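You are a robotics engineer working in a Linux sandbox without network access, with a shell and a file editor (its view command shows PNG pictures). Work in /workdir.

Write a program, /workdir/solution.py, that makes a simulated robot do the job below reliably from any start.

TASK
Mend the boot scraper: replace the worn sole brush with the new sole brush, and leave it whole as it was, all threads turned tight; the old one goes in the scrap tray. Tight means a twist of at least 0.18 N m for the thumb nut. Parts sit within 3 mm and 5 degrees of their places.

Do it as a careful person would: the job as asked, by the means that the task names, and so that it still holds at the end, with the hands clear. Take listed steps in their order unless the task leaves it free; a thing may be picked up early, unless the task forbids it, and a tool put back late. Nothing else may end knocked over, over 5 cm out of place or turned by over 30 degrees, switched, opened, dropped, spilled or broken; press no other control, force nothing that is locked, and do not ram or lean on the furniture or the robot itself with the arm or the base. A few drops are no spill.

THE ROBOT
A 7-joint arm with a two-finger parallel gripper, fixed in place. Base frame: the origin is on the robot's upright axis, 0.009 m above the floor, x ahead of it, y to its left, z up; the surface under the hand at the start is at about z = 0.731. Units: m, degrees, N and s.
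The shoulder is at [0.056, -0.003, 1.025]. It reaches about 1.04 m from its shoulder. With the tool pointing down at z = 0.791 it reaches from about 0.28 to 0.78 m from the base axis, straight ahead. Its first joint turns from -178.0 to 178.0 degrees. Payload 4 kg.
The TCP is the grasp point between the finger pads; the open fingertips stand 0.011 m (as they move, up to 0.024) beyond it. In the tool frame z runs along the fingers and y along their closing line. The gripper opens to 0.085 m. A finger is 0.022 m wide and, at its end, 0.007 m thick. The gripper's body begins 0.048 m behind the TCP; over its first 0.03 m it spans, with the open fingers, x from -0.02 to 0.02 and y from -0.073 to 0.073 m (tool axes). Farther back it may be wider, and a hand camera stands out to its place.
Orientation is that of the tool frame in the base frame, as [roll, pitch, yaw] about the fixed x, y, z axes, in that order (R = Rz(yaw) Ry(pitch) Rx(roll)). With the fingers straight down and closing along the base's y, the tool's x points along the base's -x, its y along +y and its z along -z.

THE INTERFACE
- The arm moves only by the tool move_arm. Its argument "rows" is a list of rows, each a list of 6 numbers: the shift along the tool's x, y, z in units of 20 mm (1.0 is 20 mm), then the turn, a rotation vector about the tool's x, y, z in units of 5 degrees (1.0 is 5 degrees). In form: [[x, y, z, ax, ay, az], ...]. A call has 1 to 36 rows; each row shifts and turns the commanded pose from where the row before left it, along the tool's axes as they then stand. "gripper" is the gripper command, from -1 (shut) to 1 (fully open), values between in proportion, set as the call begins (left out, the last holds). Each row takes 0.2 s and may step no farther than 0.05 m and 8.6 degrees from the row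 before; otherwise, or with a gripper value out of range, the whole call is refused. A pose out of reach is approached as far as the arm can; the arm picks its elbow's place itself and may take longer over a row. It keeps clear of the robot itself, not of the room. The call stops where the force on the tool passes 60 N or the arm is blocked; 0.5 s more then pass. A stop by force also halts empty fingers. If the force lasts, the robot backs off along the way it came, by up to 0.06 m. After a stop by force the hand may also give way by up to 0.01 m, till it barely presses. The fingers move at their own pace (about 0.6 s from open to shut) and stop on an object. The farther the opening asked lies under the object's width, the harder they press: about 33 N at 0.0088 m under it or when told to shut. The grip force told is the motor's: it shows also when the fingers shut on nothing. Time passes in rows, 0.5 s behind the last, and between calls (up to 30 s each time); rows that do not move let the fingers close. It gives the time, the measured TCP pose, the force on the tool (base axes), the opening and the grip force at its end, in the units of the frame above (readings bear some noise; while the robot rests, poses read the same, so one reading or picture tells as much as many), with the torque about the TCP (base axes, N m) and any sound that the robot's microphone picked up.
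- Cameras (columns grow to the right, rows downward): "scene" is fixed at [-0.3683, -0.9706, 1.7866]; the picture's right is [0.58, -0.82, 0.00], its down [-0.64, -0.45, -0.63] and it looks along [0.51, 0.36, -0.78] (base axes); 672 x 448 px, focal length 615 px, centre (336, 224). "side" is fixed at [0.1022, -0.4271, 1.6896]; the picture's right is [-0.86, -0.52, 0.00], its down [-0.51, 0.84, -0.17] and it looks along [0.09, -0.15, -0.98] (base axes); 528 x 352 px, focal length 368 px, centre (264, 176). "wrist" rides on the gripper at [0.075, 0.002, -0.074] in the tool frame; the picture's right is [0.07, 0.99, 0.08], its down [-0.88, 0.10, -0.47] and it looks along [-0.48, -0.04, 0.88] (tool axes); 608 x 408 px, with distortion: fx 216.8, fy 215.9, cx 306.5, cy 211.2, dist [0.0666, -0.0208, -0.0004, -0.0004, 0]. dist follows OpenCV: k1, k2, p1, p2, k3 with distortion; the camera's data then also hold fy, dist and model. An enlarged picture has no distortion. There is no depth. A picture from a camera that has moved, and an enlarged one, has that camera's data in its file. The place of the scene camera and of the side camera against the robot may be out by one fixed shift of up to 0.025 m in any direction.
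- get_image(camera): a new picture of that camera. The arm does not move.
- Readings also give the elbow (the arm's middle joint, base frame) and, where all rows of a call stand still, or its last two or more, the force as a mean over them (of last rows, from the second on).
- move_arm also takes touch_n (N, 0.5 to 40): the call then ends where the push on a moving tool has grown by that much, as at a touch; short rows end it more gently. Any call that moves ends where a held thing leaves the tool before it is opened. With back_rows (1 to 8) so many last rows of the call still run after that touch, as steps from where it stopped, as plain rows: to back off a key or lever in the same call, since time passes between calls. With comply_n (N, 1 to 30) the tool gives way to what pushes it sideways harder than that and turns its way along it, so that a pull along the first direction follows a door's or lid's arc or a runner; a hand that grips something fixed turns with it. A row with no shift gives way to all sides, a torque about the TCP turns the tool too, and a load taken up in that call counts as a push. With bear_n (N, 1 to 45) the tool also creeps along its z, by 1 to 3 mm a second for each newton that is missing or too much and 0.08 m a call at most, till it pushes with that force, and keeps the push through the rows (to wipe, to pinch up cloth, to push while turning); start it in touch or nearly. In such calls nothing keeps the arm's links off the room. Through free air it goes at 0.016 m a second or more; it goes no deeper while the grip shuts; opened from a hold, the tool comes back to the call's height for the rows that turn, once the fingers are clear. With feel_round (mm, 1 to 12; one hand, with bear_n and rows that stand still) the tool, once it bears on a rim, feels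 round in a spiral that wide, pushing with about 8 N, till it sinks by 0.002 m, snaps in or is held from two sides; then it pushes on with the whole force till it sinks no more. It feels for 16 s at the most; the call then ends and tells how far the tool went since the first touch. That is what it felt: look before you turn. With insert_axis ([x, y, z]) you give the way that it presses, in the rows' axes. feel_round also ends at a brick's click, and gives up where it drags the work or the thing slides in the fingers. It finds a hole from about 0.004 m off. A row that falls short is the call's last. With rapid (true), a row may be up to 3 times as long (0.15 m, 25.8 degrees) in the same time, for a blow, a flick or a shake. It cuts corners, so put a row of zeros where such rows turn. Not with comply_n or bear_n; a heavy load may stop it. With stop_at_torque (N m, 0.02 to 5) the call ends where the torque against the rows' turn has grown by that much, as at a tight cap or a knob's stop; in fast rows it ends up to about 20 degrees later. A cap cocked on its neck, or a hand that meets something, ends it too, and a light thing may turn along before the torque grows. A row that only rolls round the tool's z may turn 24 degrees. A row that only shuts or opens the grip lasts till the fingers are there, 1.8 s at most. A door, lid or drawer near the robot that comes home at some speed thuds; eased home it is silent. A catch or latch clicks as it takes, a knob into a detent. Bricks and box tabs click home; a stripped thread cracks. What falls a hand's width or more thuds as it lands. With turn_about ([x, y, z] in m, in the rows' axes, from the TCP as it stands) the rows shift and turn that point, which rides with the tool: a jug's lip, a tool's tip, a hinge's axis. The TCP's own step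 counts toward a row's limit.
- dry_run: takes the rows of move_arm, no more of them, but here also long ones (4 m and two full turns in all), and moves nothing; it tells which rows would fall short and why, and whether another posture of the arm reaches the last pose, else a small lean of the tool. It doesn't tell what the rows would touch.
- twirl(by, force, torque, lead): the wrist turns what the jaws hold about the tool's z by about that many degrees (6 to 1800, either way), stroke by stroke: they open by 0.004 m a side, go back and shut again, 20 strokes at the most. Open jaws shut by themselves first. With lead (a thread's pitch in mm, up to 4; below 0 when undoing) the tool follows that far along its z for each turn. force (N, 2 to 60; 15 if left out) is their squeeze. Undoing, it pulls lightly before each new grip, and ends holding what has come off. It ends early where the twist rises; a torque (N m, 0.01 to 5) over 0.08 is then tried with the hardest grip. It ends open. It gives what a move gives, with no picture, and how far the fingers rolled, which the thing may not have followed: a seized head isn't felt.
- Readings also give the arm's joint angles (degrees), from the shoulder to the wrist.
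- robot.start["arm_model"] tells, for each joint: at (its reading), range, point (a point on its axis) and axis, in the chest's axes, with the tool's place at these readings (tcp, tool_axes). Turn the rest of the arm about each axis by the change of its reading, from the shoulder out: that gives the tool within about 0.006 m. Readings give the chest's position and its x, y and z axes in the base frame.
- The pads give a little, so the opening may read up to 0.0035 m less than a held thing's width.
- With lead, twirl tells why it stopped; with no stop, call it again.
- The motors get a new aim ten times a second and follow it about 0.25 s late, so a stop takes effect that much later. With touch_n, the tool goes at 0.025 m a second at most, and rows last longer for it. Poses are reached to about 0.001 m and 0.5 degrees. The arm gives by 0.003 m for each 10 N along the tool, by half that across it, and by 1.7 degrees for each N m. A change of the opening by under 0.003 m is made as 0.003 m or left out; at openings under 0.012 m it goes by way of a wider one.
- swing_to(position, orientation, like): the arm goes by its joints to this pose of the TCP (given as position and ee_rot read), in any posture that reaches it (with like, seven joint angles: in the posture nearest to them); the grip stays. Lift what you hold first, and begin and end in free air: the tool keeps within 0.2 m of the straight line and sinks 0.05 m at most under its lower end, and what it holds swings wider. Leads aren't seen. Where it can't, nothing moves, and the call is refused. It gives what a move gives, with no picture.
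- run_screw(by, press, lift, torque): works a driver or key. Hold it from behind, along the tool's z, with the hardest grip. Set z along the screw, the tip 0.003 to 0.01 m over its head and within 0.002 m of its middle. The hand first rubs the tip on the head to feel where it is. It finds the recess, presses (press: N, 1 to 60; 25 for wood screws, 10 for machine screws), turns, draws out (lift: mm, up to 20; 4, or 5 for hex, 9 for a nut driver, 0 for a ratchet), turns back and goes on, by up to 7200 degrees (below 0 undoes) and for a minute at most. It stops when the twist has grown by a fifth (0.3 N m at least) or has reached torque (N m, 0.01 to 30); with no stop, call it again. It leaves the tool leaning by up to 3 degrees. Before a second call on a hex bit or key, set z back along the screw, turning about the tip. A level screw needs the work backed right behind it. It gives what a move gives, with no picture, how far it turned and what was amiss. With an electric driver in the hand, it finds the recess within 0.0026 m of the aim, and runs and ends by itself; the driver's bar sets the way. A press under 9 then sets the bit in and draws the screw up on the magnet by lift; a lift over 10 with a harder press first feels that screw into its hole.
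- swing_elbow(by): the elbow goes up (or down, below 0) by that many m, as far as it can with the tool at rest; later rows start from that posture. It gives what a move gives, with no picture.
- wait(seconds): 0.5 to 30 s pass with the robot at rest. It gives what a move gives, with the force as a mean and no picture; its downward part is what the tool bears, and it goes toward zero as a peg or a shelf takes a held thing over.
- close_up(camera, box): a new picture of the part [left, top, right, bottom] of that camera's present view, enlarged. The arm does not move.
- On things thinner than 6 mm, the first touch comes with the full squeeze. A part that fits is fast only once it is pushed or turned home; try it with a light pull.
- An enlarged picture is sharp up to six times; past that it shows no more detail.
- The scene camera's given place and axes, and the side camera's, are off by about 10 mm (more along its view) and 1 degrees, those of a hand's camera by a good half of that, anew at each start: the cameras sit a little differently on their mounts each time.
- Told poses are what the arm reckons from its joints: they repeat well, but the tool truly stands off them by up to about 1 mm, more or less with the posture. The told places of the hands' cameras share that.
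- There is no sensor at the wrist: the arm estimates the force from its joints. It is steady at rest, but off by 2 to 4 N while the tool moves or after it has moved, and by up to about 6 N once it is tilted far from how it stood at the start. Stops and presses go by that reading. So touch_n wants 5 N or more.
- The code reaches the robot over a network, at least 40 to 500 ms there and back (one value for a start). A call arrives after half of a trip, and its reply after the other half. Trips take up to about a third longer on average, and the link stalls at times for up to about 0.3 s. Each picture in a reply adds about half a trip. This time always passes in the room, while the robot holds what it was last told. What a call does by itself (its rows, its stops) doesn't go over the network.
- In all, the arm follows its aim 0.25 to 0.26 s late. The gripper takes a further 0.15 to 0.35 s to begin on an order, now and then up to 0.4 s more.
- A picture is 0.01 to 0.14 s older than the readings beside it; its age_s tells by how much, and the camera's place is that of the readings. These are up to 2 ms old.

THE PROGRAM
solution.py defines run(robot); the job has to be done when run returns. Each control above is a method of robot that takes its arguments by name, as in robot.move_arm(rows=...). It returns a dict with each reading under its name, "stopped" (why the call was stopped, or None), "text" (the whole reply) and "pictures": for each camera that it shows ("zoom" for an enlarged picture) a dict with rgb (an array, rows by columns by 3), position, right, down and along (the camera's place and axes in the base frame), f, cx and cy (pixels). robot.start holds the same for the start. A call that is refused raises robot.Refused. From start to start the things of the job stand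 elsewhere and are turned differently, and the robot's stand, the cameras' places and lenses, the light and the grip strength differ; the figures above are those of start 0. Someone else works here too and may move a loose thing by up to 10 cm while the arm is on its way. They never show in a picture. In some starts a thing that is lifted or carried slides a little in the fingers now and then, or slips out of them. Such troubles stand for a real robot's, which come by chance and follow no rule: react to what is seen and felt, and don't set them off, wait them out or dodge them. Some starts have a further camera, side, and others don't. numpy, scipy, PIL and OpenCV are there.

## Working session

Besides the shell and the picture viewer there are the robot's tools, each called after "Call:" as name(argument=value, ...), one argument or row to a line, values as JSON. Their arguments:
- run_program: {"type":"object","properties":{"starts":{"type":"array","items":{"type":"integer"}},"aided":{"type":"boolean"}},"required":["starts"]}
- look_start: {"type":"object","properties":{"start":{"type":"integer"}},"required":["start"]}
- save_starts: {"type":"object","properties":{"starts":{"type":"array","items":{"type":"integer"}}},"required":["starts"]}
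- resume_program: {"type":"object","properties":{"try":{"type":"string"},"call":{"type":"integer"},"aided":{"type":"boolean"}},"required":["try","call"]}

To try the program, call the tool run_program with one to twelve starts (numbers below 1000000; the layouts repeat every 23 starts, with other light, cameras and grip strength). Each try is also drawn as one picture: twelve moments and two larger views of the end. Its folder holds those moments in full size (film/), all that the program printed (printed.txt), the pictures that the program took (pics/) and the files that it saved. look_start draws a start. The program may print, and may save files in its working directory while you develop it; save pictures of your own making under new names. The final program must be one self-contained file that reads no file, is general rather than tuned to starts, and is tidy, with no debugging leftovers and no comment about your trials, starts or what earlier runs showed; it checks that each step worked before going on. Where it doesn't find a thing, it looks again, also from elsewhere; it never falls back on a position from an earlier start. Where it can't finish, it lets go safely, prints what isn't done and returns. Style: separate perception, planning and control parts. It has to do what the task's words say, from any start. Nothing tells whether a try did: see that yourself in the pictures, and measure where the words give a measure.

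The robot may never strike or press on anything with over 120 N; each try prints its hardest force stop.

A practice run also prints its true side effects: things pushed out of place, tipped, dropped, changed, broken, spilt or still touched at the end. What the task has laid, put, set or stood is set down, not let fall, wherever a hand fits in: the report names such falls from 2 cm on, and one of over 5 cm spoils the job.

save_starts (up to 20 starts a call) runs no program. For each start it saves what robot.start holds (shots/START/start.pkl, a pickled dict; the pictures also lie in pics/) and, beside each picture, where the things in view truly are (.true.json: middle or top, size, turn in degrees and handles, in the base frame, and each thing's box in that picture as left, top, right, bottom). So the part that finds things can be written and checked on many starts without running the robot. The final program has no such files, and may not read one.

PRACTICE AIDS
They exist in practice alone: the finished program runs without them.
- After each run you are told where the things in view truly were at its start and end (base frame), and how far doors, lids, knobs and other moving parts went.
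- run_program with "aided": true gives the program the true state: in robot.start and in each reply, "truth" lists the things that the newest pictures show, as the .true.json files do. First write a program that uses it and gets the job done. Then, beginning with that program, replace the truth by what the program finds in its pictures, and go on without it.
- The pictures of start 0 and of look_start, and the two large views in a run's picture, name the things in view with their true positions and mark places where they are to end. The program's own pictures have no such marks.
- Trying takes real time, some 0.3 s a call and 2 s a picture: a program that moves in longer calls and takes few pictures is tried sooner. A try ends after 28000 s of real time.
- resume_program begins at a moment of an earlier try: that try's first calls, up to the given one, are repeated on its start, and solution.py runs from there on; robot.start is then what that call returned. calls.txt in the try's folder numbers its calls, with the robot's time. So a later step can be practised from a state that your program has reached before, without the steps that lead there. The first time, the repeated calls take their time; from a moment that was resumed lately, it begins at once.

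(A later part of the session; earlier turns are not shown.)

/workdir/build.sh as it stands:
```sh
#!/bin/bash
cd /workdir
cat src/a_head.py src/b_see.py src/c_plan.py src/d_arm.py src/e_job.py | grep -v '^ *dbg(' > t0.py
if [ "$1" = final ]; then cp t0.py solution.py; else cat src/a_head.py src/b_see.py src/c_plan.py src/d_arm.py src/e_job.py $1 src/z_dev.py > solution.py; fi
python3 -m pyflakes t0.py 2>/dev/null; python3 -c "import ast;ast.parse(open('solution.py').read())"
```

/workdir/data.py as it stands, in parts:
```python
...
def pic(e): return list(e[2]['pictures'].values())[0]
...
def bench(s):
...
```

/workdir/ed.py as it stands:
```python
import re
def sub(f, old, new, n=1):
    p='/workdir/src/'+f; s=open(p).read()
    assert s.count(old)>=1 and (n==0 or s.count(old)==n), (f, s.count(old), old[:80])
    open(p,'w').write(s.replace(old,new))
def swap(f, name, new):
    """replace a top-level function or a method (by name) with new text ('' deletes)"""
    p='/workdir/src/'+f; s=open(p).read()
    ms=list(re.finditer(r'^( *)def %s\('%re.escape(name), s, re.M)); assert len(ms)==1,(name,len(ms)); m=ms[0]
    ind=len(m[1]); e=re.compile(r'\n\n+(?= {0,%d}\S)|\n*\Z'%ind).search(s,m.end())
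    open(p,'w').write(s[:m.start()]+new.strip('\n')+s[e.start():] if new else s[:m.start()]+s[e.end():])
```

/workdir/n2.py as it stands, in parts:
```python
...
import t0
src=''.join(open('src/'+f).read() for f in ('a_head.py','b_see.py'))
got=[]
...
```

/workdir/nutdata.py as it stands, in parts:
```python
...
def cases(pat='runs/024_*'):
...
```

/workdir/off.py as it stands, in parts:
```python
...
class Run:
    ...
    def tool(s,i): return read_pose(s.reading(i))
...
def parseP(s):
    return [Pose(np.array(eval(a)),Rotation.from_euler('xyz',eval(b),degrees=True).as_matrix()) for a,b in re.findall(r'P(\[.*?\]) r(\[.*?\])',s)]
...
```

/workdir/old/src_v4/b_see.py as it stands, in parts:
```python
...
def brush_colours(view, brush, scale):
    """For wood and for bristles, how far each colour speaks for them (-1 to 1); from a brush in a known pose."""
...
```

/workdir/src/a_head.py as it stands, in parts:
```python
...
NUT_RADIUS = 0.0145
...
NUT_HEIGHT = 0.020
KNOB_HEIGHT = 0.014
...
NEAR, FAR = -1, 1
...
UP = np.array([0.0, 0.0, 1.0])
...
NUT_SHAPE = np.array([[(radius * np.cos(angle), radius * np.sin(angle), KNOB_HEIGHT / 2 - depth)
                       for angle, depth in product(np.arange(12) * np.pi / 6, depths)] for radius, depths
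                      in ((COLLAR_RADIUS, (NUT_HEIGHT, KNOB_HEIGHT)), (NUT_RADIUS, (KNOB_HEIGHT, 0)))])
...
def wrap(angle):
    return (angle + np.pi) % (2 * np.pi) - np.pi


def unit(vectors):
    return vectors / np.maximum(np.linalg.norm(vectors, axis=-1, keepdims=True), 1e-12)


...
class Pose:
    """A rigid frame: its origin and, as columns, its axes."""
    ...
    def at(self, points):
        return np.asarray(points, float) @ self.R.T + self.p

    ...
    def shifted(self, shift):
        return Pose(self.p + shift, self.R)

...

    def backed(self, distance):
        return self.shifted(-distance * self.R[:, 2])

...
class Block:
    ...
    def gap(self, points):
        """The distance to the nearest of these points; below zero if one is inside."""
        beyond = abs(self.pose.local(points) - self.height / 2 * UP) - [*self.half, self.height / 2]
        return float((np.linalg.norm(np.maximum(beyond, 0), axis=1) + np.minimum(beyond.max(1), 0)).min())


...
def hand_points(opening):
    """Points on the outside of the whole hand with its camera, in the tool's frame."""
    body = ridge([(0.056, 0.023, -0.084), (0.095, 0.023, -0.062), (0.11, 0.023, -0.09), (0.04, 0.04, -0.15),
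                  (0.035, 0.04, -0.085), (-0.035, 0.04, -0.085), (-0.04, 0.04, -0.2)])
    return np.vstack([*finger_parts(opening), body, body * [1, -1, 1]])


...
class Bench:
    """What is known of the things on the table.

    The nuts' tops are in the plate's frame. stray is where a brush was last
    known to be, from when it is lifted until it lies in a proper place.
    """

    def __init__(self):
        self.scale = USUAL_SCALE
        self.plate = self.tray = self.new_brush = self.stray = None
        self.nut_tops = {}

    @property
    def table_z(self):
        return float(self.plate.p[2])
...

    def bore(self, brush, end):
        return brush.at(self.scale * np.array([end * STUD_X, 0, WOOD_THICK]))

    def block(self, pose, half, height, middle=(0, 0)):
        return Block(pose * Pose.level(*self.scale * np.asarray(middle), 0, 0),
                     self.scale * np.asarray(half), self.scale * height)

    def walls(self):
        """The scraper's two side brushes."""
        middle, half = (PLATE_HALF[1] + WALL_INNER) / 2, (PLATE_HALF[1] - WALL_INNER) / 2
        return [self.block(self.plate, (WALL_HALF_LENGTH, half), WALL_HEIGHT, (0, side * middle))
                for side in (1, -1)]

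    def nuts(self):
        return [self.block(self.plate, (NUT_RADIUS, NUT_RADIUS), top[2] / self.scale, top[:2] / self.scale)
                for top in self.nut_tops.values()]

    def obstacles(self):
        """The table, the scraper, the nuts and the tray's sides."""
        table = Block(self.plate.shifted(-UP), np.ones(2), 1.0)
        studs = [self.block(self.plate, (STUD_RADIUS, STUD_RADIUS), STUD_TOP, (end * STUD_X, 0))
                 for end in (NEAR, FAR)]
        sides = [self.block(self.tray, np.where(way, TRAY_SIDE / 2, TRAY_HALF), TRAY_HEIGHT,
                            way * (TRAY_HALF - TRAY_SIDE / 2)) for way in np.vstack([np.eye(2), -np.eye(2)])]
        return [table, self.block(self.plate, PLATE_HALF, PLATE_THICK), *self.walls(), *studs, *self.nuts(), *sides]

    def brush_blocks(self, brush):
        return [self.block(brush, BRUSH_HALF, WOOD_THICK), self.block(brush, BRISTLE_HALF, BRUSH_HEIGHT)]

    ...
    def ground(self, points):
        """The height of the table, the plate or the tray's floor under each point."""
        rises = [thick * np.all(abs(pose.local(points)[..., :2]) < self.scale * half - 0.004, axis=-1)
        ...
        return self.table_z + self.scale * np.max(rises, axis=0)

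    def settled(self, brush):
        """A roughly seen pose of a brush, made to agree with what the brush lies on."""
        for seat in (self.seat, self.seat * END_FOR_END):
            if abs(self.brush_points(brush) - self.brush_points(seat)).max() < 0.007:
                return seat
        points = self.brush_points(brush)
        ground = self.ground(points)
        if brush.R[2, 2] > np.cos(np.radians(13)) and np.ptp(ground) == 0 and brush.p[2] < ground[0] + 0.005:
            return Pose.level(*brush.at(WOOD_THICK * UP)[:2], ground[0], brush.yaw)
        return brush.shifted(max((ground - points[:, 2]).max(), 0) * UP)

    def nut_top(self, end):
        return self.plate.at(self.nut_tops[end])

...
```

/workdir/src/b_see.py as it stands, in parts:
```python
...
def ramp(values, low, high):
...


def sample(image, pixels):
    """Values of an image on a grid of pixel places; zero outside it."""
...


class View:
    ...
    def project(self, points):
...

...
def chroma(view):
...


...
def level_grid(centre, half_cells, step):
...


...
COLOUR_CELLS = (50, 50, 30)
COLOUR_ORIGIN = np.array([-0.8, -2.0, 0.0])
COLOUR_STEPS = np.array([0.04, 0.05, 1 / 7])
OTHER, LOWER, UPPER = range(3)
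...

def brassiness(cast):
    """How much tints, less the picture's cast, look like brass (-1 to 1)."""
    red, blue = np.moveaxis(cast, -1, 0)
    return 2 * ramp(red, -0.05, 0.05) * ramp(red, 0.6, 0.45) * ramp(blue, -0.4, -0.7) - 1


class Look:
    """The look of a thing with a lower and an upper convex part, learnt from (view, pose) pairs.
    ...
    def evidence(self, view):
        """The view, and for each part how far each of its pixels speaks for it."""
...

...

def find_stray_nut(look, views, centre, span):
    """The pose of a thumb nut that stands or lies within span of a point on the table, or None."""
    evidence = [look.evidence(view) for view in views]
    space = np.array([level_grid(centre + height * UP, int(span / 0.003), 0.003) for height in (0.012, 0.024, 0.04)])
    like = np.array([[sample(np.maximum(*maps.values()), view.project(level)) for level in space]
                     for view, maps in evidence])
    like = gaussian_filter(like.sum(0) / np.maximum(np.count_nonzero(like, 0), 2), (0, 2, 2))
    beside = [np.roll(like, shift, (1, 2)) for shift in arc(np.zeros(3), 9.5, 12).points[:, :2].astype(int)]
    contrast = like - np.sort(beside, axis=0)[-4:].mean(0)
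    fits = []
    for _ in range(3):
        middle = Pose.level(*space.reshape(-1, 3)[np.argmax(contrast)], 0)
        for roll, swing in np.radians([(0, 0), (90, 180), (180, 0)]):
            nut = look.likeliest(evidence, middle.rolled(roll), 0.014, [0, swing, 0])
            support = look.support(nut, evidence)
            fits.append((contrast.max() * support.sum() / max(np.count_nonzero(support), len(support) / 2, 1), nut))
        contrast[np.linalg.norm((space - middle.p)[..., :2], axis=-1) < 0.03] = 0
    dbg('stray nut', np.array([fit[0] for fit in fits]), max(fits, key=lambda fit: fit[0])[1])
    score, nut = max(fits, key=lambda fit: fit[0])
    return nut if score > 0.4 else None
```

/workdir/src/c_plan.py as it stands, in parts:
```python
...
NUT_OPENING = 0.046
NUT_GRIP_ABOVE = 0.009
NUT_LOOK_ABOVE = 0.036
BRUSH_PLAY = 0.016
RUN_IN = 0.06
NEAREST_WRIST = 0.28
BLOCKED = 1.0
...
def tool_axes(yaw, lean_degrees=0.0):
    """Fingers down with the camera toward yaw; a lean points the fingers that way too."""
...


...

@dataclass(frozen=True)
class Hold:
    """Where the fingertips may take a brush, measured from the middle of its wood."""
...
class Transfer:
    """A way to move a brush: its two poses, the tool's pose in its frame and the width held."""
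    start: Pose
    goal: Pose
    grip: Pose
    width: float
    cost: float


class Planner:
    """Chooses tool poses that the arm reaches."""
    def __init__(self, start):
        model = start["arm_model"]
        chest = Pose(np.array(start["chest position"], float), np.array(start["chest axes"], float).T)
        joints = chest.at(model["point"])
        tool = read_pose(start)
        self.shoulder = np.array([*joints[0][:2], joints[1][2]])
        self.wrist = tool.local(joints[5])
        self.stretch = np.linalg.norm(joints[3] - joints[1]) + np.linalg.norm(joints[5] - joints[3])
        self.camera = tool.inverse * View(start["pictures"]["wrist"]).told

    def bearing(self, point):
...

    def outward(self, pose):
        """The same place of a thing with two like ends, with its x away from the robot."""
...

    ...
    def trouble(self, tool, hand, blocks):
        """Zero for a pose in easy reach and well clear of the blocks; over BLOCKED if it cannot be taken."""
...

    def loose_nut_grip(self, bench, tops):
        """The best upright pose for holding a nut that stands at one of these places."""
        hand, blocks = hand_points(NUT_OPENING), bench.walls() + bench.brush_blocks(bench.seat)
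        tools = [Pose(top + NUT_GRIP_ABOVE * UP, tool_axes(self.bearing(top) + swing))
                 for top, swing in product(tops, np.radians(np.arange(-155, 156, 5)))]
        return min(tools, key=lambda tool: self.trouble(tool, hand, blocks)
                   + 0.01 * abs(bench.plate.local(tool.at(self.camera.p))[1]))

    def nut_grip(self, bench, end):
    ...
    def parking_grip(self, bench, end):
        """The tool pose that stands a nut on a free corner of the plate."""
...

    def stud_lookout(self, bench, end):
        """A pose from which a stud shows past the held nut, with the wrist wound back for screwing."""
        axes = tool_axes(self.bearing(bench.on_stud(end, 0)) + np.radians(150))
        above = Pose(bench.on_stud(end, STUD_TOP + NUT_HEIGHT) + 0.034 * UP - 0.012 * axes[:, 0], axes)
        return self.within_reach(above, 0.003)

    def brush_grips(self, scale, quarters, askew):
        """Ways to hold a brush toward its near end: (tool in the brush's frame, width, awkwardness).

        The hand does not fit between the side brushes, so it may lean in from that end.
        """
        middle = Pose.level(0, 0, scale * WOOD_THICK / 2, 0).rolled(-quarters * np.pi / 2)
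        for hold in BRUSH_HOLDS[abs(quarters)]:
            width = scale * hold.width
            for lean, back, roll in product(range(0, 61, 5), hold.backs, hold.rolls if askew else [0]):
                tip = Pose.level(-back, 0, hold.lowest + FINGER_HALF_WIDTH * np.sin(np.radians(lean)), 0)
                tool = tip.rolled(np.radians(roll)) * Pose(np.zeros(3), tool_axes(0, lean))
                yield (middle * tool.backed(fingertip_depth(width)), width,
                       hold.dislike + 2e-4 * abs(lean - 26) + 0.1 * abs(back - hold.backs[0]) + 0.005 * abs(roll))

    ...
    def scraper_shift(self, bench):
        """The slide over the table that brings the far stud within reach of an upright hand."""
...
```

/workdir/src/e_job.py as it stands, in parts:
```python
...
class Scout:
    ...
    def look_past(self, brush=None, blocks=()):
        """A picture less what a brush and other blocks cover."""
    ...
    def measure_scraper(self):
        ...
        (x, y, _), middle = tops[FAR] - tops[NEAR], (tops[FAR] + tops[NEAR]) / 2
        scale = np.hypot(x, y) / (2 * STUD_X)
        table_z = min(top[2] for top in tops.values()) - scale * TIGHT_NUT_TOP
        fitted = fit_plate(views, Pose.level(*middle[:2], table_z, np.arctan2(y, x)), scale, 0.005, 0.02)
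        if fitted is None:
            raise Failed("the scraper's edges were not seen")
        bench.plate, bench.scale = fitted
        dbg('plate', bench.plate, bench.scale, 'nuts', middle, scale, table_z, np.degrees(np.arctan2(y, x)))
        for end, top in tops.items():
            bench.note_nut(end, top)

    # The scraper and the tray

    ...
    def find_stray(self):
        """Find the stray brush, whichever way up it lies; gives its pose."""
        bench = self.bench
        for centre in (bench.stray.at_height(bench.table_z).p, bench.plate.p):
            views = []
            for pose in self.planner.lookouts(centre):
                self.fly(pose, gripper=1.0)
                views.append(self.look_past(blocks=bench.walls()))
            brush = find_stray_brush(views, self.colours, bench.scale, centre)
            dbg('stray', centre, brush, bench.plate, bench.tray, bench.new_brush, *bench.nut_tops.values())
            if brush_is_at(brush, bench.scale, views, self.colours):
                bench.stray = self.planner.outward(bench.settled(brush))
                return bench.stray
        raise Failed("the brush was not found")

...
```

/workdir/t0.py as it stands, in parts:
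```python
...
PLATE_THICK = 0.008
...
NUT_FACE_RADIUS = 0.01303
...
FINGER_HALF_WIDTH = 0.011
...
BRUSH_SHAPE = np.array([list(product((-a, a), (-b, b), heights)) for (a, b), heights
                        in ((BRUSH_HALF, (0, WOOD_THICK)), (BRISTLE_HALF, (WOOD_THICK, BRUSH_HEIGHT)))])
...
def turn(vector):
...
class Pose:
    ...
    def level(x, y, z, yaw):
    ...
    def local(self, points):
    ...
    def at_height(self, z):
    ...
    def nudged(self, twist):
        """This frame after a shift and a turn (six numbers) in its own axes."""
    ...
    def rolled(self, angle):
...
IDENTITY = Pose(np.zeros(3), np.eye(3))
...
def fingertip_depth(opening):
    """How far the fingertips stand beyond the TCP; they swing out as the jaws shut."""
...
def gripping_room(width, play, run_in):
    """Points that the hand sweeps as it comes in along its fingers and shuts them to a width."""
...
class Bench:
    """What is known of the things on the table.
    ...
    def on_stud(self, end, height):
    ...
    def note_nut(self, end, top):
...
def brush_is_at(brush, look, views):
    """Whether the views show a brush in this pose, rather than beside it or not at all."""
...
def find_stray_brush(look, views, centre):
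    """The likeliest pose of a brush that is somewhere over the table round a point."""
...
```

```bash
cd /workdir && python3 - <<'E'
from ed import *
sub('b_see.py','return nut if score > 0.4 else None','return nut if score > 0.55 else None')
swap('b_see.py','brassiness','')
sub('b_see.py','''def find_stray_nut(''','''def look_of_nuts(sightings, scale):
    """The look of the thumb nuts, from (view, top) pairs; the collar, unseen so far, is of brass."""
    look = Look(scale * NUT_SHAPE, [(view, Pose(top, np.eye(3)).backed(scale * KNOB_HEIGHT / 2))
                                    for view, top in sightings])
    grey = np.median([sample(chroma(view), view.project([[top]]))[0, 0] for view, top in sightings], axis=0)
    red, blue, _ = (np.indices(COLOUR_CELLS).reshape(3, -1).T * COLOUR_STEPS + COLOUR_ORIGIN - [*grey, 0]).T
    look.colours[LOWER] = 2 * ramp(red, -0.05, 0.05) * ramp(red, 0.6, 0.45) * ramp(blue, -0.4, -0.7) - 1
    return look


def collar_shows(look, view, top):
    """Whether there is brass on what was taken for a nut's top."""
    return np.mean(sample(look.evidence(view)[1][LOWER], view.project(level_grid(top, 4, 0.002))) > 0) > 0.15


def find_stray_nut(''')
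sub('a_head.py','''    The nuts' tops are in the plate's frame. stray is where a brush was last
    known to be, from when it is lifted until it lies in a proper place.
''','''    The nuts' tops are in the plate's frame. stray is where a brush was last
    known to be, from when it is lifted until it lies in a proper place.
    nut_astray is set while the nut being worked on is not where it should stand.
''')
sub('a_head.py','''        self.nut_tops = {}
''','''        self.nut_tops = {}
        self.nut_astray = False
''')
sub('a_head.py','''    def nuts(self):
        return [self.block(self.plate, (NUT_RADIUS, NUT_RADIUS), top[2] / self.scale, top[:2] / self.scale)
                for top in self.nut_tops.values()]

    def obstacles(self):
        """The table, the scraper, the nuts and the tray's sides."""
''','''    def obstacles(self, nut_ends=(NEAR, FAR)):
        """The table, the scraper, the nuts and the tray's sides."""
''')
sub('a_head.py','''        sides = [self.block(self.tray,''','''        nuts = [self.block(self.plate, (NUT_RADIUS, NUT_RADIUS), top[2], top[:2])
                for top in (self.nut_tops[end] / self.scale for end in nut_ends)]
        sides = [self.block(self.tray,''')
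sub('a_head.py','*self.nuts(), *sides]','*nuts, *sides]')
sub('a_head.py','''    def nut_top(self, end):''','''    def settled_nut(self, nut):
        above = nut.at(self.scale * NUT_SHAPE)[..., 2].min() - self.ground(nut.p)
        return nut.shifted(-above * UP) if above < 0.0055 else nut

    def nut_top(self, end):''')
sub('a_head.py','def settled(self, brush)','def settled_brush(self, brush)')
sub('e_job.py','bench.settled(brush)','bench.settled_brush(brush)')

swap('c_plan.py','loose_nut_grip','''
    def loose_nut_grip(self, bench, tops, yaw):
        """The best upright pose for holding a nut that stands at one of these places; one near yaw is liked."""
        hand, blocks = hand_points(NUT_OPENING), bench.walls() + bench.brush_blocks(bench.seat)

        def cost(tool):
            swing, liked = wrap(np.array([tool.yaw, yaw]) - self.bearing(tool.p))
            return self.trouble(tool.shifted(-0.01 * UP), hand, blocks) + 3e-4 * abs(swing - liked)

        return min((Pose(top + NUT_GRIP_ABOVE * UP, tool_axes(self.bearing(top) + swing))
                    for top, swing in product(tops, np.radians(np.arange(-155, 156, 5)))), key=cost)
''')
E
grep -n "colours\|search_nut\|loose_nut_grip\|parking_grip" src/c_plan.py src/e_job.py src/z_dev.py mkstate.py strays.py mc.py | cut -c1-170; for r in 1162 1163 1164 1165; do grep -E "remove_nut.*(twirl|park_nut)" runs/023_start$r/trace.txt | sed -E 's/^([0-9]+) w[0-9]+ [a-z_]*\/([^ ]*) .* t([0-9.]+) (\[[^]]*\]) .*(j\[[^]]*\]).*/\1 \2 \3 \4 \5/' | grep -v close_up | head -9; done
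```

```text
src/c_plan.py:122:    def loose_nut_grip(self, bench, tops, yaw):
src/c_plan.py:136:        return self.loose_nut_grip(bench, [bench.nut_top(end)])
src/c_plan.py:138:    def parking_grip(self, bench, end):
src/c_plan.py:141:        return self.loose_nut_grip(bench, bench.plate.at(bench.scale * np.array(corners)))
src/e_job.py:15:        self.tint = self.colours = None
src/e_job.py:137:    def learn_colours(self, brush):
src/e_job.py:139:        self.colours = brush_colours(self.look_past(blocks=self.bench.walls()), brush, self.bench.scale)
src/e_job.py:142:        if not brush_is_at(brush, self.bench.scale, [view], self.colours):
src/e_job.py:164:        self.learn_colours(bench.new_brush)
src/e_job.py:174:            brush = find_stray_brush(views, self.colours, bench.scale, centre)
src/e_job.py:176:            if brush_is_at(brush, bench.scale, views, self.colours):
src/e_job.py:190:    def search_nut(self, end):
src/e_job.py:207:        self.bench.note_nut(end, self.search_nut(end) if top is None else top)
src/e_job.py:281:        self.scout.learn_colours(bench.seat)
src/e_job.py:326:        goal = self.planner.parking_grip(bench, end)
src/e_job.py:453:            scout.learn_colours(bench.seat)
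src/z_dev.py:43:        _SNAPS.append(dict(call=len(_P._log)-1,name=name,bench={k:_flat(v) for k,v in vars(s.bench).items()},tint=s.scout.tint,colours=s.scout.colours,mou
src/z_dev.py:55:        s.arm.mount=_unflat(S['mount']); s.scout.tint=S['tint']; s.scout.colours=S['colours'] and {k:v.astype(float) for k,v in S['colours'].items()}; s._
mkstate.py:6:    S['colours']=S['colours'] and {k:v.astype(np.float16) for k,v in S['colours'].items()}; out.append(S)
mc.py:13:    for e in (NEAR,FAR): b.note_nut(e,pl.parking_grip(b,e).p-NUT_GRIP_ABOVE*UP)
56 twirl 133.2 [0.1025, -0.5389, 0.7902] j[-83, 47, 4, 85, -4, 48, 40]
57 twirl 205.2 [0.1024, -0.5388, 0.7932] j[-84, 47, 2, 85, -1, 48, 37]
58 twirl 277.1 [0.1027, -0.5388, 0.7965] j[-83, 47, 3, 85, -1, 49, 37]
59 twirl 318.1 [0.1033, -0.539, 0.8032] j[-106, 54, -40, 83, 39, 58, 168]
60 park_nut/rise/send 319.1 [0.1034, -0.5391, 0.8076] j[-106, 53, -40, 83, 39, 59, 168]
61 park_nut/send 326.8 [0.1033, -0.5394, 0.8074] j[-73, 47, 22, 85, -21, 52, -33]
62 park_nut/send 329.4 [0.1031, -0.5392, 0.8079] j[-64, 50, 38, 86, -34, 56, -82]
63 park_nut/send 331.4 [0.159, -0.4907, 0.8079] j[-56, 46, 37, 95, -33, 51, -87]
64 park_nut/touch_down/send 334.1 [0.1592, -0.491, 0.7725] j[-58, 49, 35, 96, -36, 47, -85]
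42 twirl 101.4 [0.2611, 0.3946, 0.8011] j[30, 50, -52, 104, 50, 52, 125]
43 twirl 169.2 [0.2609, 0.3947, 0.8041] j[30, 50, -54, 104, 51, 54, 124]
44 twirl 204.6 [0.2609, 0.395, 0.8108] j[27, 54, -62, 104, 57, 60, 159]
45 park_nut/rise/send 205.6 [0.2606, 0.3949, 0.8149] j[27, 54, -63, 104, 56, 61, 159]
46 park_nut/send 208.8 [0.261, 0.395, 0.8149] j[33, 46, -47, 104, 43, 50, 98]
47 park_nut/send 210.8 [0.3171, 0.3533, 0.8149] j[23, 45, -48, 105, 44, 50, 106]
48 park_nut/touch_down/send 213.4 [0.3163, 0.3529, 0.7843] j[25, 48, -45, 107, 47, 46, 103]
49 park_nut/touch_down/send 215.3 [0.3167, 0.3532, 0.7827] j[25, 48, -45, 107, 47, 46, 103]
50 park_nut/release/set_opening 216.5 [0.3167, 0.3532, 0.7827] j[25, 48, -45, 107, 47, 46, 103]
56 twirl 129.6 [0.4309, -0.3626, 0.7983] j[-69, 54, -46, 89, 45, 57, 158]
57 twirl 198.7 [0.4316, -0.3635, 0.8016] j[-68, 52, -42, 89, 41, 55, 162]
58 twirl 250.1 [0.4308, -0.3633, 0.8086] j[-70, 53, -47, 88, 43, 58, 171]
59 park_nut/rise/send 251.3 [0.4308, -0.3631, 0.8125] j[-71, 54, -49, 88, 44, 59, 170]
60 park_nut/send 259.2 [0.4305, -0.3632, 0.813] j[-36, 43, 14, 90, -13, 49, -30]
61 park_nut/send 262.8 [0.4305, -0.3628, 0.8126] j[-23, 47, 37, 90, -32, 54, -100]
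62 park_nut/send 264.9 [0.4696, -0.301, 0.8131] j[-14, 46, 37, 93, -33, 53, -107]
63 park_nut/touch_down/send 267.9 [0.4696, -0.3009, 0.78] j[-15, 49, 35, 94, -36, 49, -106]
64 park_nut/touch_down/send 270.3 [0.4702, -0.301, 0.778] j[-15, 49, 35, 94, -36, 49, -106]
42 twirl 118.1 [0.4249, 0.258, 0.793] j[4, 50, -49, 105, 49, 49, 133]
43 twirl 186.2 [0.4246, 0.2575, 0.7954] j[2, 50, -52, 105, 50, 50, 133]
44 twirl 254.9 [0.4246, 0.2577, 0.7984] j[2, 51, -53, 104, 50, 52, 134]
45 twirl 274.9 [0.4252, 0.2573, 0.8049] j[-2, 55, -62, 103, 56, 59, 169]
46 park_nut/rise/send 276.2 [0.4259, 0.2569, 0.8085] j[-2, 55, -62, 103, 55, 59, 169]
47 park_nut/send 279.7 [0.4256, 0.2575, 0.8087] j[7, 46, -44, 104, 42, 49, 104]
48 park_nut/send 282.0 [0.4646, 0.1947, 0.8084] j[-3, 46, -45, 103, 42, 49, 113]
49 park_nut/touch_down/send 285.1 [0.4644, 0.1953, 0.7763] j[-1, 49, -42, 104, 45, 45, 111]
50 park_nut/touch_down/send 287.4 [0.4651, 0.1948, 0.7739] j[-1, 49, -42, 104, 46, 45, 111]
```

```bash
cd /workdir && python3 - <<'E'
from ed import *
sub('c_plan.py','''NUT_LOOK_ABOVE = 0.036
''','''NUT_LOOK_ABOVE = 0.036
NUT_LEANS = (-40, -35, -20, 0, 20, 35, 50, 55)
WOUND_BACK = np.radians(150)
''')
swap('c_plan.py','loose_nut_grip','''
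    def loose_nut_grip(self, bench, tops):
        """The best upright pose for holding a nut that stands at one of these places."""
        hand, blocks = hand_points(NUT_OPENING) + 0.01 * UP, bench.walls() + bench.brush_blocks(bench.seat)
        grips = [(Pose(top + NUT_GRIP_ABOVE * UP, tool_axes(self.bearing(top) + WOUND_BACK - swing)), swing)
                 for top, swing in product(tops, np.radians(np.arange(0, 301, 5)))]
        return min(grips, key=lambda grip: self.trouble(grip[0], hand, blocks) + 5e-4 * grip[1])[0]
''')
sub('c_plan.py','+ np.radians(150))\n        above','+ WOUND_BACK)\n        above')
sub('c_plan.py','''@dataclass(frozen=True)
class Hold:''','''def nut_hold(scale, tilt, lean):
    """The tool's pose in the frame of a nut that is pitched by tilt, with the fingertips clear of the ground."""
    nut, axes = IDENTITY.nudged([0, 0, 0, 0, np.radians(tilt), 0]), tool_axes(0, lean)
    lowest = nut.at(scale * NUT_SHAPE)[..., 2].min() + 0.003 + FINGER_HALF_WIDTH * abs(axes[2, 0])
    tip = Pose(0.004 * axes[:, 2], axes)
    return nut.inverse * tip.at_height(max(tip.p[2], lowest)).backed(fingertip_depth(2 * scale * NUT_RADIUS))


@dataclass(frozen=True)
class Hold:''')
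sub('c_plan.py','"""A way to move a brush: its','"""A way to move a thing: its')
sub('c_plan.py','''    def brush_grips(''','''    def nut_transfer(self, bench, nut, end):
        """The best way to take a stray nut to its end of the plate, tipping it a quarter toward upright."""
        width = 2 * bench.scale * NUT_RADIUS
        hand = gripping_room(width, NUT_OPENING - width, RUN_IN)
        blocks = bench.obstacles([-end]) + bench.brush_blocks(bench.seat)
        corners = bench.plate.at([bench.scale * np.array([end * x, side * y, PLATE_THICK + NUT_FACE_RADIUS])
                                  for (x, y), side in product(((0.1, 0.075), (0.114, 0.06), (0.114, 0.085)), (1, -1))])

        def handiest(places, tilt, grips, swings=np.radians(np.arange(-150, 151, 10))):
            """Of the nut's poses at these places, the one that suits the grips best, after its cost."""
            poses = [Pose.level(*place, self.bearing(place) + swing).nudged([0, 0, 0, 0, np.radians(tilt), 0])
                     for place, swing in product(places, swings)]
            costs = [sum(self.trouble(pose * grip, hand, blocks) + self.strain(pose * grip) for grip in grips)
                     for pose in poses]
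            return min(costs), poses[np.argmin(costs)]

        x, y, z = nut.R[:, 2]
        swing = np.arctan2(y, x) - self.bearing(nut.p)
        lies = {1: [(0, )], 0: [(90, [swing]), (-90, [swing + np.pi])], -1: [(180, ), (-180, )]}[round(z)]
        ways = []
        for (tilt, *swings), lean, left in product(lies, NUT_LEANS, (0, 90)):
            rest = np.sign(tilt) * left
            if lean + tilt - rest in NUT_LEANS and left <= abs(tilt):
                grip = nut_hold(bench.scale, tilt, lean)
                next_grips = [nut_hold(bench.scale, rest, 5 - rest / 2)] if rest else []
                taking, start = handiest([nut.p], tilt, [grip], *swings)
                putting, goal = handiest(corners, rest, [grip, *next_grips])
                cost = taking + putting + 0.003 * left + 1e-4 * abs(lean)
                ways.append(Transfer(start, goal, grip, width, cost))
        return min(ways, key=lambda way: way.cost)

    def brush_grips(''')
sub('c_plan.py','''    def loose_nut_grip(''','''    def strain(self, tool):
        """Zero for a tool pose that the wrist takes with ease; over BLOCKED if it cannot."""
        bearing = self.bearing(tool.at(self.wrist))
        inward = -turn(bearing * UP)[:, 0] @ tool.R[:, 2]
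        return float(0.05 * max(inward, 0) + BLOCKED * (inward > 0.4 or abs(wrap(tool.yaw - bearing)) > WOUND_BACK))

    def loose_nut_grip(''')

sub('e_job.py','self.tint = self.colours = None','self.tint = self.brush_look = self.nut_look = None')
sub('e_job.py','''        self.colours = brush_colours(self.look_past(blocks=self.bench.walls()), brush, self.bench.scale)''',
'''        view = self.look_past(blocks=self.bench.walls())
        self.brush_look = Look(self.bench.scale * BRUSH_SHAPE, [(view, brush)])''')
sub('e_job.py','learn_colours','learn_brush',0)
sub('e_job.py','brush_is_at(brush, self.bench.scale, [view], self.colours)','brush_is_at(brush, self.brush_look, [view])')
sub('e_job.py','find_stray_brush(views, self.colours, bench.scale, centre)','find_stray_brush(self.brush_look, views, centre)')
sub('e_job.py','brush_is_at(brush, bench.scale, views, self.colours)','brush_is_at(brush, self.brush_look, views)')
sub('e_job.py','''        for end, top in tops.items():
            bench.note_nut(end, top)
''','''        for end, top in tops.items():
            bench.note_nut(end, top)
        self.nut_look = look_of_nuts([(view, tops[end]) for view, end, _ in sightings], bench.scale)
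''')
E
./build.sh; sed -n 1,16p mc.py
cat > n3.py <<'E'
import sys,time
from nutdata import *
def bench_of(R):
    b=Bench(); b.plate=R.plate; b.scale=R.scale; t=open(R.d+'/trace.txt').read()
    pl=Planner(dict(R.L[0][2],pictures={'wrist':data.pic(R.L[0],'wrist')}))
    b.tray=pl.outward(parseP(re.findall(r'## search scrap tray.*',t)[0])[0].at_height(b.table_z)); b.new_brush=pl.outward(parseP(re.findall(r'## search new brush.*',t)[0])[0].at_height(b.table_z))
    b.plate=b.plate.shifted(pl.scraper_shift(b))
    for e in (NEAR,FAR): b.note_nut(e,pl.parking_grip(b,e).p-NUT_GRIP_ABOVE*UP)
    return b,pl
def lean(pl,t): return '%d@%d'%(np.degrees(np.arcsin(t.R[2,0])).round(),np.degrees(wrap(t.yaw-pl.bearing(t.p))))
if __name__=='__main__':
  for c in cases()[int(sys.argv[1])::2]:
    R=c['R']; T=c['truth']; b,pl=bench_of(R)
    if not T: continue
    nut=Pose.level(*T['centre'],np.radians(T['yaw'])).rolled(round(T['tilt']/90)*np.pi/2).backed(-.003)
    if np.linalg.norm(nut.p-b.on_stud(c['end'],0))>.17: continue
    out=[c['name'],'park',lean(pl,pl.parking_grip(b,c['end'])),b.plate.local(nut.p).round(3),T['tilt']]; t=time.time()
    for k in range(3):
        w=pl.nut_transfer(b,b.settled_nut(nut),c['end']); nut=w.goal
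        out+=['| %.2f'%w.cost,lean(pl,w.start*w.grip),lean(pl,w.goal*w.grip)]
        if nut.R[2,2]>.9: break
    print(*out,'%.0fs'%(time.time()-t),flush=True)
E
grep -n "def pic" -A6 data.py
export OMP_NUM_THREADS=1; python3 n3.py 0 > /tmp/a0 & python3 n3.py 1 > /tmp/a1; wait; cat /tmp/a0 /tmp/a1
```

```text
from off import *; import sys,pickle
from multiprocessing import Pool
MINE=('boot scraper','new sole brush','worn sole brush','thumb nut','scrap tray')
def others(T):
    out={}
    for t in T:
        if 'size' in t and 'foot_top_z' in t and len(t['foot_top_z'])>1 and t['name'] not in MINE:
            z0,z1=t['foot_top_z']; out[t['name']+str(t['centre'][0])]=(t['name'],Block(Pose.level(*t['centre'][:2],z0,np.radians(t['yaw'])),np.array(t['size'][:2])/2,z1-z0))
    return list(out.values())
def one(s):
    st,T,pl,b=data.bench(s); O=others(pickle.load(open('others.pkl','rb'))[s]); rng=np.random.default_rng(s); res=[]
    b.plate=b.plate.shifted(pl.scraper_shift(b))
    for e in (NEAR,FAR): b.note_nut(e,pl.parking_grip(b,e).p-NUT_GRIP_ABOVE*UP)
    home=b.new_brush
    while len(res)<int(sys.argv[1]):
        a=rng.uniform(0,6.283); P=home.shifted(rng.uniform(.05,.1)*np.array([np.cos(a),np.sin(a),0])).nudged([0,0,0,0,0,rng.normal(0,.03)]) if res else home
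15:def pic(e): return list(e[2]['pictures'].values())[0]
16-def truth(e,n):
17-    t=e[2].get('truth') or []
18-    if isinstance(t,dict): t=t['things']
19-    return get(t,n)
20-def bench(s):
21-    import t0Traceback (most recent call last):
  File "/workdir/n3.py", line 13, in <module>
    R=c['R']; T=c['truth']; b,pl=bench_of(R)
                                 ~~~~~~~~^^^
  File "/workdir/n3.py", line 5, in bench_of
    pl=Planner(dict(R.L[0][2],pictures={'wrist':data.pic(R.L[0],'wrist')}))
                                                ~~~~~~~~^^^^^^^^^^^^^^^^
TypeError: pic() takes 1 positional argument but 2 were given
Traceback (most recent call last):
  File "/workdir/n3.py", line 13, in <module>
    R=c['R']; T=c['truth']; b,pl=bench_of(R)
                                 ~~~~~~~~^^^
  File "/workdir/n3.py", line 5, in bench_of
    pl=Planner(dict(R.L[0][2],pictures={'wrist':data.pic(R.L[0],'wrist')}))
                                                ~~~~~~~~^^^^^^^^^^^^^^^^
TypeError: pic() takes 1 positional argument but 2 were given
```

```bash
cd /workdir && sed -i "s/pl=Planner(dict(R.L\[0\]\[2\],pictures={'wrist':data.pic(R.L\[0\],'wrist')}))/pl=Planner(R.L[0][2])/" n3.py
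export OMP_NUM_THREADS=1; python3 n3.py 0 > /tmp/a0 & python3 n3.py 1 > /tmp/a1; wait; cat /tmp/a0 /tmp/a1
```

```text
_start01 park 0@65 [0.085 0.061 0.016] 180 | 1.42 -35@69 55@-81 | 0.05 -35@-79 55@-71 9s
_start11 park 0@70 [0.109 0.05  0.023] 90 | 1.06 55@-69 -35@109 7s
start101 park 0@80 [ 0.162 -0.001  0.006] 180 | 1.58 55@-61 -35@88 | 0.30 0@90 0@-79 | 0.03 55@-81 -35@108 17s
start111 park 0@70 [0.166 0.008 0.007] 180 | 1.38 55@-61 -35@-68 | 0.02 55@-71 -35@109 9s
start131 park 0@30 [0.105 0.013 0.037] 47 | 0.31 0@43 0@-80 | 0.07 -40@-78 50@91 14s
start151 park 0@40 [0.171 0.055 0.008] 180 | 0.34 55@-71 -35@88 | 0.05 55@91 -35@-88 9s
_start21 park 0@54 [ 0.082 -0.068  0.015] 180 | 2.59 -40@98 50@91 | 0.05 -40@88 50@-81 9s
_start51 park 0@65 [0.149 0.017 0.013] 0 | 0.00 0@20 0@-20 2s
_start61 park 0@60 [0.083 0.083 0.014] 180 | 2.45 55@-81 -35@-78 | 0.03 55@-81 -35@99 9s
_start91 park 0@60 [ 0.205 -0.093  0.015] 90 | 0.03 55@-56 -35@99 7s
_start0-1 park 0@-114 [-0.194  0.016  0.014] 0 | 0.00 0@-149 0@-149 2s
_start1-1 park 0@-109 [-0.106 -0.015  0.038] 0 | 0.00 0@-90 0@-150 2s
start10-1 park 0@-80 [0.003 0.082 0.02 ] 90 | 1.29 50@4 -40@-149 7s
start11-1 park 0@-104 [-0.175  0.035  0.007] 180 | 1.35 55@-51 -35@-57 | 0.03 55@-61 -35@-128 9s
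start13-1 park 0@150 [-0.081 -0.062  0.014] 180 | 0.37 55@41 -35@67 | 0.05 50@71 -40@-149 9s
_start3-1 park 0@-105 [-0.177  0.017  0.013] 95 | 0.28 0@54 0@-149 | 0.02 55@30 -35@-149 15s
_start5-1 park 0@-114 [-0.18  -0.01   0.007] 180 | 0.35 55@-51 -35@-67 | 0.04 50@-71 -40@-149 9s
_start6-1 park 0@-119 [-0.167  0.018  0.006] 180 | 0.34 55@51 -35@-77 | 0.04 50@-82 -40@-149 9s
_start8-1 park 0@-89 [-0.081 -0.02   0.039] 0 | 0.01 0@-130 0@-140 2s
_start9-1 park 0@-124 [-0.105  0.021  0.039] 0 | 0.00 0@-59 0@-149 2s
```

```bash
cd /workdir && python3 - <<'E'
from ed import *
sub('a_head.py','''        self.nut_astray = False
''','''        self.nut_astray = self.brushes_swapped = False
''')
sub('c_plan.py','''        self.stretch = np.linalg.norm(joints[3] - joints[1]) + np.linalg.norm(joints[5] - joints[3])
''','''        self.upper_arm, self.forearm = np.linalg.norm(np.diff(joints[1::2], axis=0), axis=1)
        self.stretch = self.upper_arm + self.forearm
''')
swap('c_plan.py','strain','''
    def strain(self, tool):
        """Zero for a tool pose that the wrist bends to with ease; over BLOCKED if it cannot."""
        arm = tool.at(self.wrist) - self.shoulder
        cosine = (arm @ arm + self.forearm ** 2 - self.upper_arm ** 2) / (2 * np.linalg.norm(arm) * self.forearm)
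        forearm = turn(np.arccos(np.clip(cosine, -1, 1)) * unit(np.cross(UP, arm))) @ unit(arm)
        bend = np.degrees(np.arccos(np.clip(forearm @ tool.R[:, 2], -1, 1)))
        return float(0.003 * max(bend - 90, 20 - bend, 0) + BLOCKED * (bend > 110))
''')
swap('c_plan.py','nut_transfer','''
    def nut_transfer(self, bench, nut, end):
        """The best next move for a stray nut: upright onto its end of the plate, or to where it can be tipped."""
        taken, vacant = (bench.tray_floor, bench.new_brush)[::1 if bench.brushes_swapped else -1]
        blocks = bench.obstacles([-end]) + bench.brush_blocks(bench.seat) + bench.brush_blocks(taken)
        width = 2 * bench.scale * NUT_RADIUS
        hand = gripping_room(width, NUT_OPENING - width, RUN_IN)

        def handiest(places, tilt, grips, yaw=None):
            """The cost and the pose of the nut at one of these places that suits the grips best."""
            poses = [Pose.level(*place, self.bearing(place) + swing).pitched(np.radians(tilt))
                     for place, swing in product(places, np.radians(np.arange(-140, 141, 10)))
                     if yaw is None or abs(wrap(self.bearing(place) + swing - yaw)) < 0.09]
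            costs = [sum(self.trouble(pose * grip, hand, blocks) + self.strain(pose * grip) for grip in grips)
                     for pose in poses]
            return min(zip(costs, poses), key=lambda entry: entry[0], default=(np.inf, None))

        x, y, z = nut.R[:, 2]
        lies = {1: [(0, None)], 0: [(90, np.arctan2(y, x)), (-90, np.arctan2(-y, -x))],
                -1: [(180, None), (-180, None)]}[round(z)]
        ways = []
        for (tilt, yaw), lean, tipping in product(lies, NUT_LEANS, (0, 90, -90)):
            left = tilt - tipping
            if lean + tipping in NUT_LEANS and abs(left) <= abs(tilt):
                grip = nut_hold(bench.scale, tilt, lean)
                next_grips = [nut_hold(bench.scale, left, -35 if left > 0 else 55)] if left else []
                spots = vacant.at([[-0.08, 0, 0], [0, 0, 0]]) if left else bench.parking_places(end)
                taking, start = handiest([nut.p], tilt, [grip], yaw)
                putting, goal = handiest(spots + nut_stand(bench.scale, left) * UP, left, [grip, *next_grips])
                ways.append(Transfer(start, goal, grip, width, taking + putting + 0.002 * abs(left) + 1e-4 * abs(lean)))
        return min(ways, key=lambda way: way.cost)
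''')
swap('c_plan.py','nut_hold','''
def nut_stand(scale, tilt):
    """How high a nut's frame lies over the ground when it is pitched by tilt degrees."""
    return -IDENTITY.pitched(np.radians(tilt)).at(scale * NUT_SHAPE)[..., 2].min()


def nut_hold(scale, tilt, lean):
    """A leaning tool's pose in the frame of a pitched nut, with the fingertips clear of the ground."""
    axes = tool_axes(0, lean)
    tip = Pose(0.004 * axes[:, 2], axes)
    tip = tip.at_height(max(tip.p[2], 0.003 + FINGER_HALF_WIDTH * abs(axes[2, 0]) - nut_stand(scale, tilt)))
    return IDENTITY.pitched(-np.radians(tilt)) * tip.backed(fingertip_depth(2 * scale * NUT_RADIUS))
''')
swap('c_plan.py','parking_grip','''
    def parking_grip(self, bench, end):
        return self.loose_nut_grip(bench, bench.parking_places(end) + bench.scale * NUT_HEIGHT * UP)
''')
sub('a_head.py','''    def backed(self''','''    def pitched(self, angle):
        return self.nudged([0, 0, 0, 0, angle, 0])

    def backed(self''')
sub('a_head.py','''    def bore(self, brush, end):''','''    def parking_places(self, end):
        """The plate's free corners at one end, where a nut may stand."""
        return self.plate.at(self.scale * np.array([[end * 0.1, side * 0.075, PLATE_THICK] for side in (1, -1)]))

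    def bore(self, brush, end):''')
E
./build.sh; sed -i "s/    if not T: continue/    if not T: continue\n    b.brushes_swapped=len(sys.argv)>2/" n3.py
export OMP_NUM_THREADS=1; for x in "" s; do python3 n3.py 0 $x > /tmp/a0 & python3 n3.py 1 $x > /tmp/a1; wait; cat /tmp/a0 /tmp/a1 | grep -v '\] 0 |' | sed 's/park [^ ]* //'; done
cat > n4.py <<'E'
from n3 import *
R=Run('024_start0'); b,pl=bench_of(R)
for e in (NEAR,):
  for top in b.parking_places(e)+b.scale*NUT_HEIGHT*UP:
    print(e,round(np.degrees(b.plate.yaw-pl.bearing(top))),[(s,round(1000*min(k.gap(Pose(top+.009*UP,tool_axes(b.plate.yaw+np.radians(s))).at(hand_points(.046))) for k in b.walls()+b.brush_blocks(b.seat)))) for s in range(-180,180,15)])
E
python3 n4.py
```

```text
_start01 [0.085 0.061 0.016] 180 | 0.38 0@20 0@-110 | 0.20 -40@-88 50@31 | 0.03 -35@29 55@-91 10s
_start11 [0.109 0.05  0.023] 90 | 0.04 55@-71 -35@88 3s
start101 [ 0.162 -0.001  0.006] 180 | 0.21 -40@119 50@-92 | 0.03 50@91 -40@119 7s
start111 [0.166 0.008 0.007] 180 | 0.21 -40@98 50@41 | 0.05 50@-141 -40@88 7s
start131 [0.105 0.013 0.037] 47 | 0.18 0@40 0@99 | 0.05 50@-81 -40@-98 6s
start151 [0.171 0.055 0.008] 180 | 0.22 -40@-98 50@-61 | 0.18 0@-59 0@-59 | 0.18 0@-59 0@-59 9s
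_start21 [ 0.082 -0.068  0.015] 180 | 0.37 0@20 0@-129 | 0.37 0@-139 0@-129 | 0.37 0@-139 0@-129 11s
_start61 [0.083 0.083 0.014] 180 | 0.37 0@9 0@-140 | 0.21 -40@98 50@-82 | 0.03 -35@-78 55@-91 10s
_start91 [ 0.205 -0.093  0.015] 90 | 1.10 55@-61 -35@99 3s
start10-1 [0.003 0.082 0.02 ] 90 | 1.27 55@0 -35@-139 3s
start11-1 [-0.175  0.035  0.007] 180 | 0.21 -40@-138 50@41 | 0.05 50@-141 -40@-138 7s
start13-1 [-0.081 -0.062  0.014] 180 | 0.26 -40@128 50@-51 | 0.18 0@-49 0@99 | 0.03 -40@98 50@-81 9s
_start3-1 [-0.177  0.017  0.013] 95 | 0.18 0@49 0@-140 | 0.02 50@41 -40@-139 6s
_start5-1 [-0.18  -0.01   0.007] 180 | 0.21 -40@-138 50@41 | 0.02 -35@39 55@41 7s
_start6-1 [-0.167  0.018  0.006] 180 | 0.21 -40@-128 50@-82 | 0.02 -35@-78 55@30 6s
_start01 [0.085 0.061 0.016] 180 | 0.38 0@20 0@-140 | 0.38 0@-140 0@-140 | 0.38 0@-140 0@-140 11s
_start11 [0.109 0.05  0.023] 90 | 0.04 55@-71 -35@88 3s
start101 [ 0.162 -0.001  0.006] 180 | 0.38 -20@119 -20@-139 | 0.38 -20@-139 -20@-139 | 0.38 -20@-139 -20@-139 11s
start111 [0.166 0.008 0.007] 180 | 0.38 0@-139 0@-119 | 0.38 0@-140 0@-119 | 0.38 0@-140 0@-119 11s
start131 [0.105 0.013 0.037] 47 | 0.19 0@40 0@-140 | 0.02 55@41 -35@-78 5s
start151 [0.171 0.055 0.008] 180 | 0.38 0@60 0@-140 | 0.38 0@-140 0@-140 | 0.38 0@-140 0@-140 11s
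_start21 [ 0.082 -0.068  0.015] 180 | 0.38 0@20 0@-139 | 0.38 0@-139 0@-139 | 0.38 0@-139 0@-139 11s
_start61 [0.083 0.083 0.014] 180 | 0.38 0@9 0@-140 | 0.23 -40@-139 50@91 | 0.04 -35@89 55@-91 10s
_start91 [ 0.205 -0.093  0.015] 90 | 1.10 55@-61 -35@99 3s
start10-1 [0.003 0.082 0.02 ] 90 | 1.27 55@0 -35@-139 3s
start11-1 [-0.175  0.035  0.007] 180 | 0.38 0@-140 0@-119 | 0.38 0@-140 0@-119 | 0.38 0@-140 0@-119 11s
start13-1 [-0.081 -0.062  0.014] 180 | 0.21 -35@139 55@82 | 0.03 -40@78 50@-81 6s
_start3-1 [-0.177  0.017  0.013] 95 | 0.18 0@49 0@-139 | 0.02 55@40 -35@-139 5s
_start5-1 [-0.18  -0.01   0.007] 180 | 0.38 0@-139 0@-140 | 0.38 0@-140 0@-140 | 0.38 0@-140 0@-140 11s
_start6-1 [-0.167  0.018  0.006] 180 | 0.23 -40@-128 50@91 | 0.03 -35@89 55@30 6s
-1 23 [(-180, 17), (-165, 15), (-150, 11), (-135, 5), (-120, -5), (-105, -15), (-90, -15), (-75, -18), (-60, -13), (-45, -3), (-30, 8), (-15, 1), (0, 1), (15, 1), (30, 1), (45, 5), (60, -5), (75, -15), (90, -15), (105, -18), (120, -13), (135, -3), (150, 8), (165, 15)]
-1 38 [(-180, 17), (-165, 15), (-150, 8), (-135, -3), (-120, -13), (-105, -18), (-90, -15), (-75, -15), (-60, -5), (-45, 5), (-30, 1), (-15, 1), (0, 1), (15, 1), (30, 8), (45, -3), (60, -13), (75, -18), (90, -15), (105, -15), (120, -5), (135, 5), (150, 11), (165, 15)]
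```

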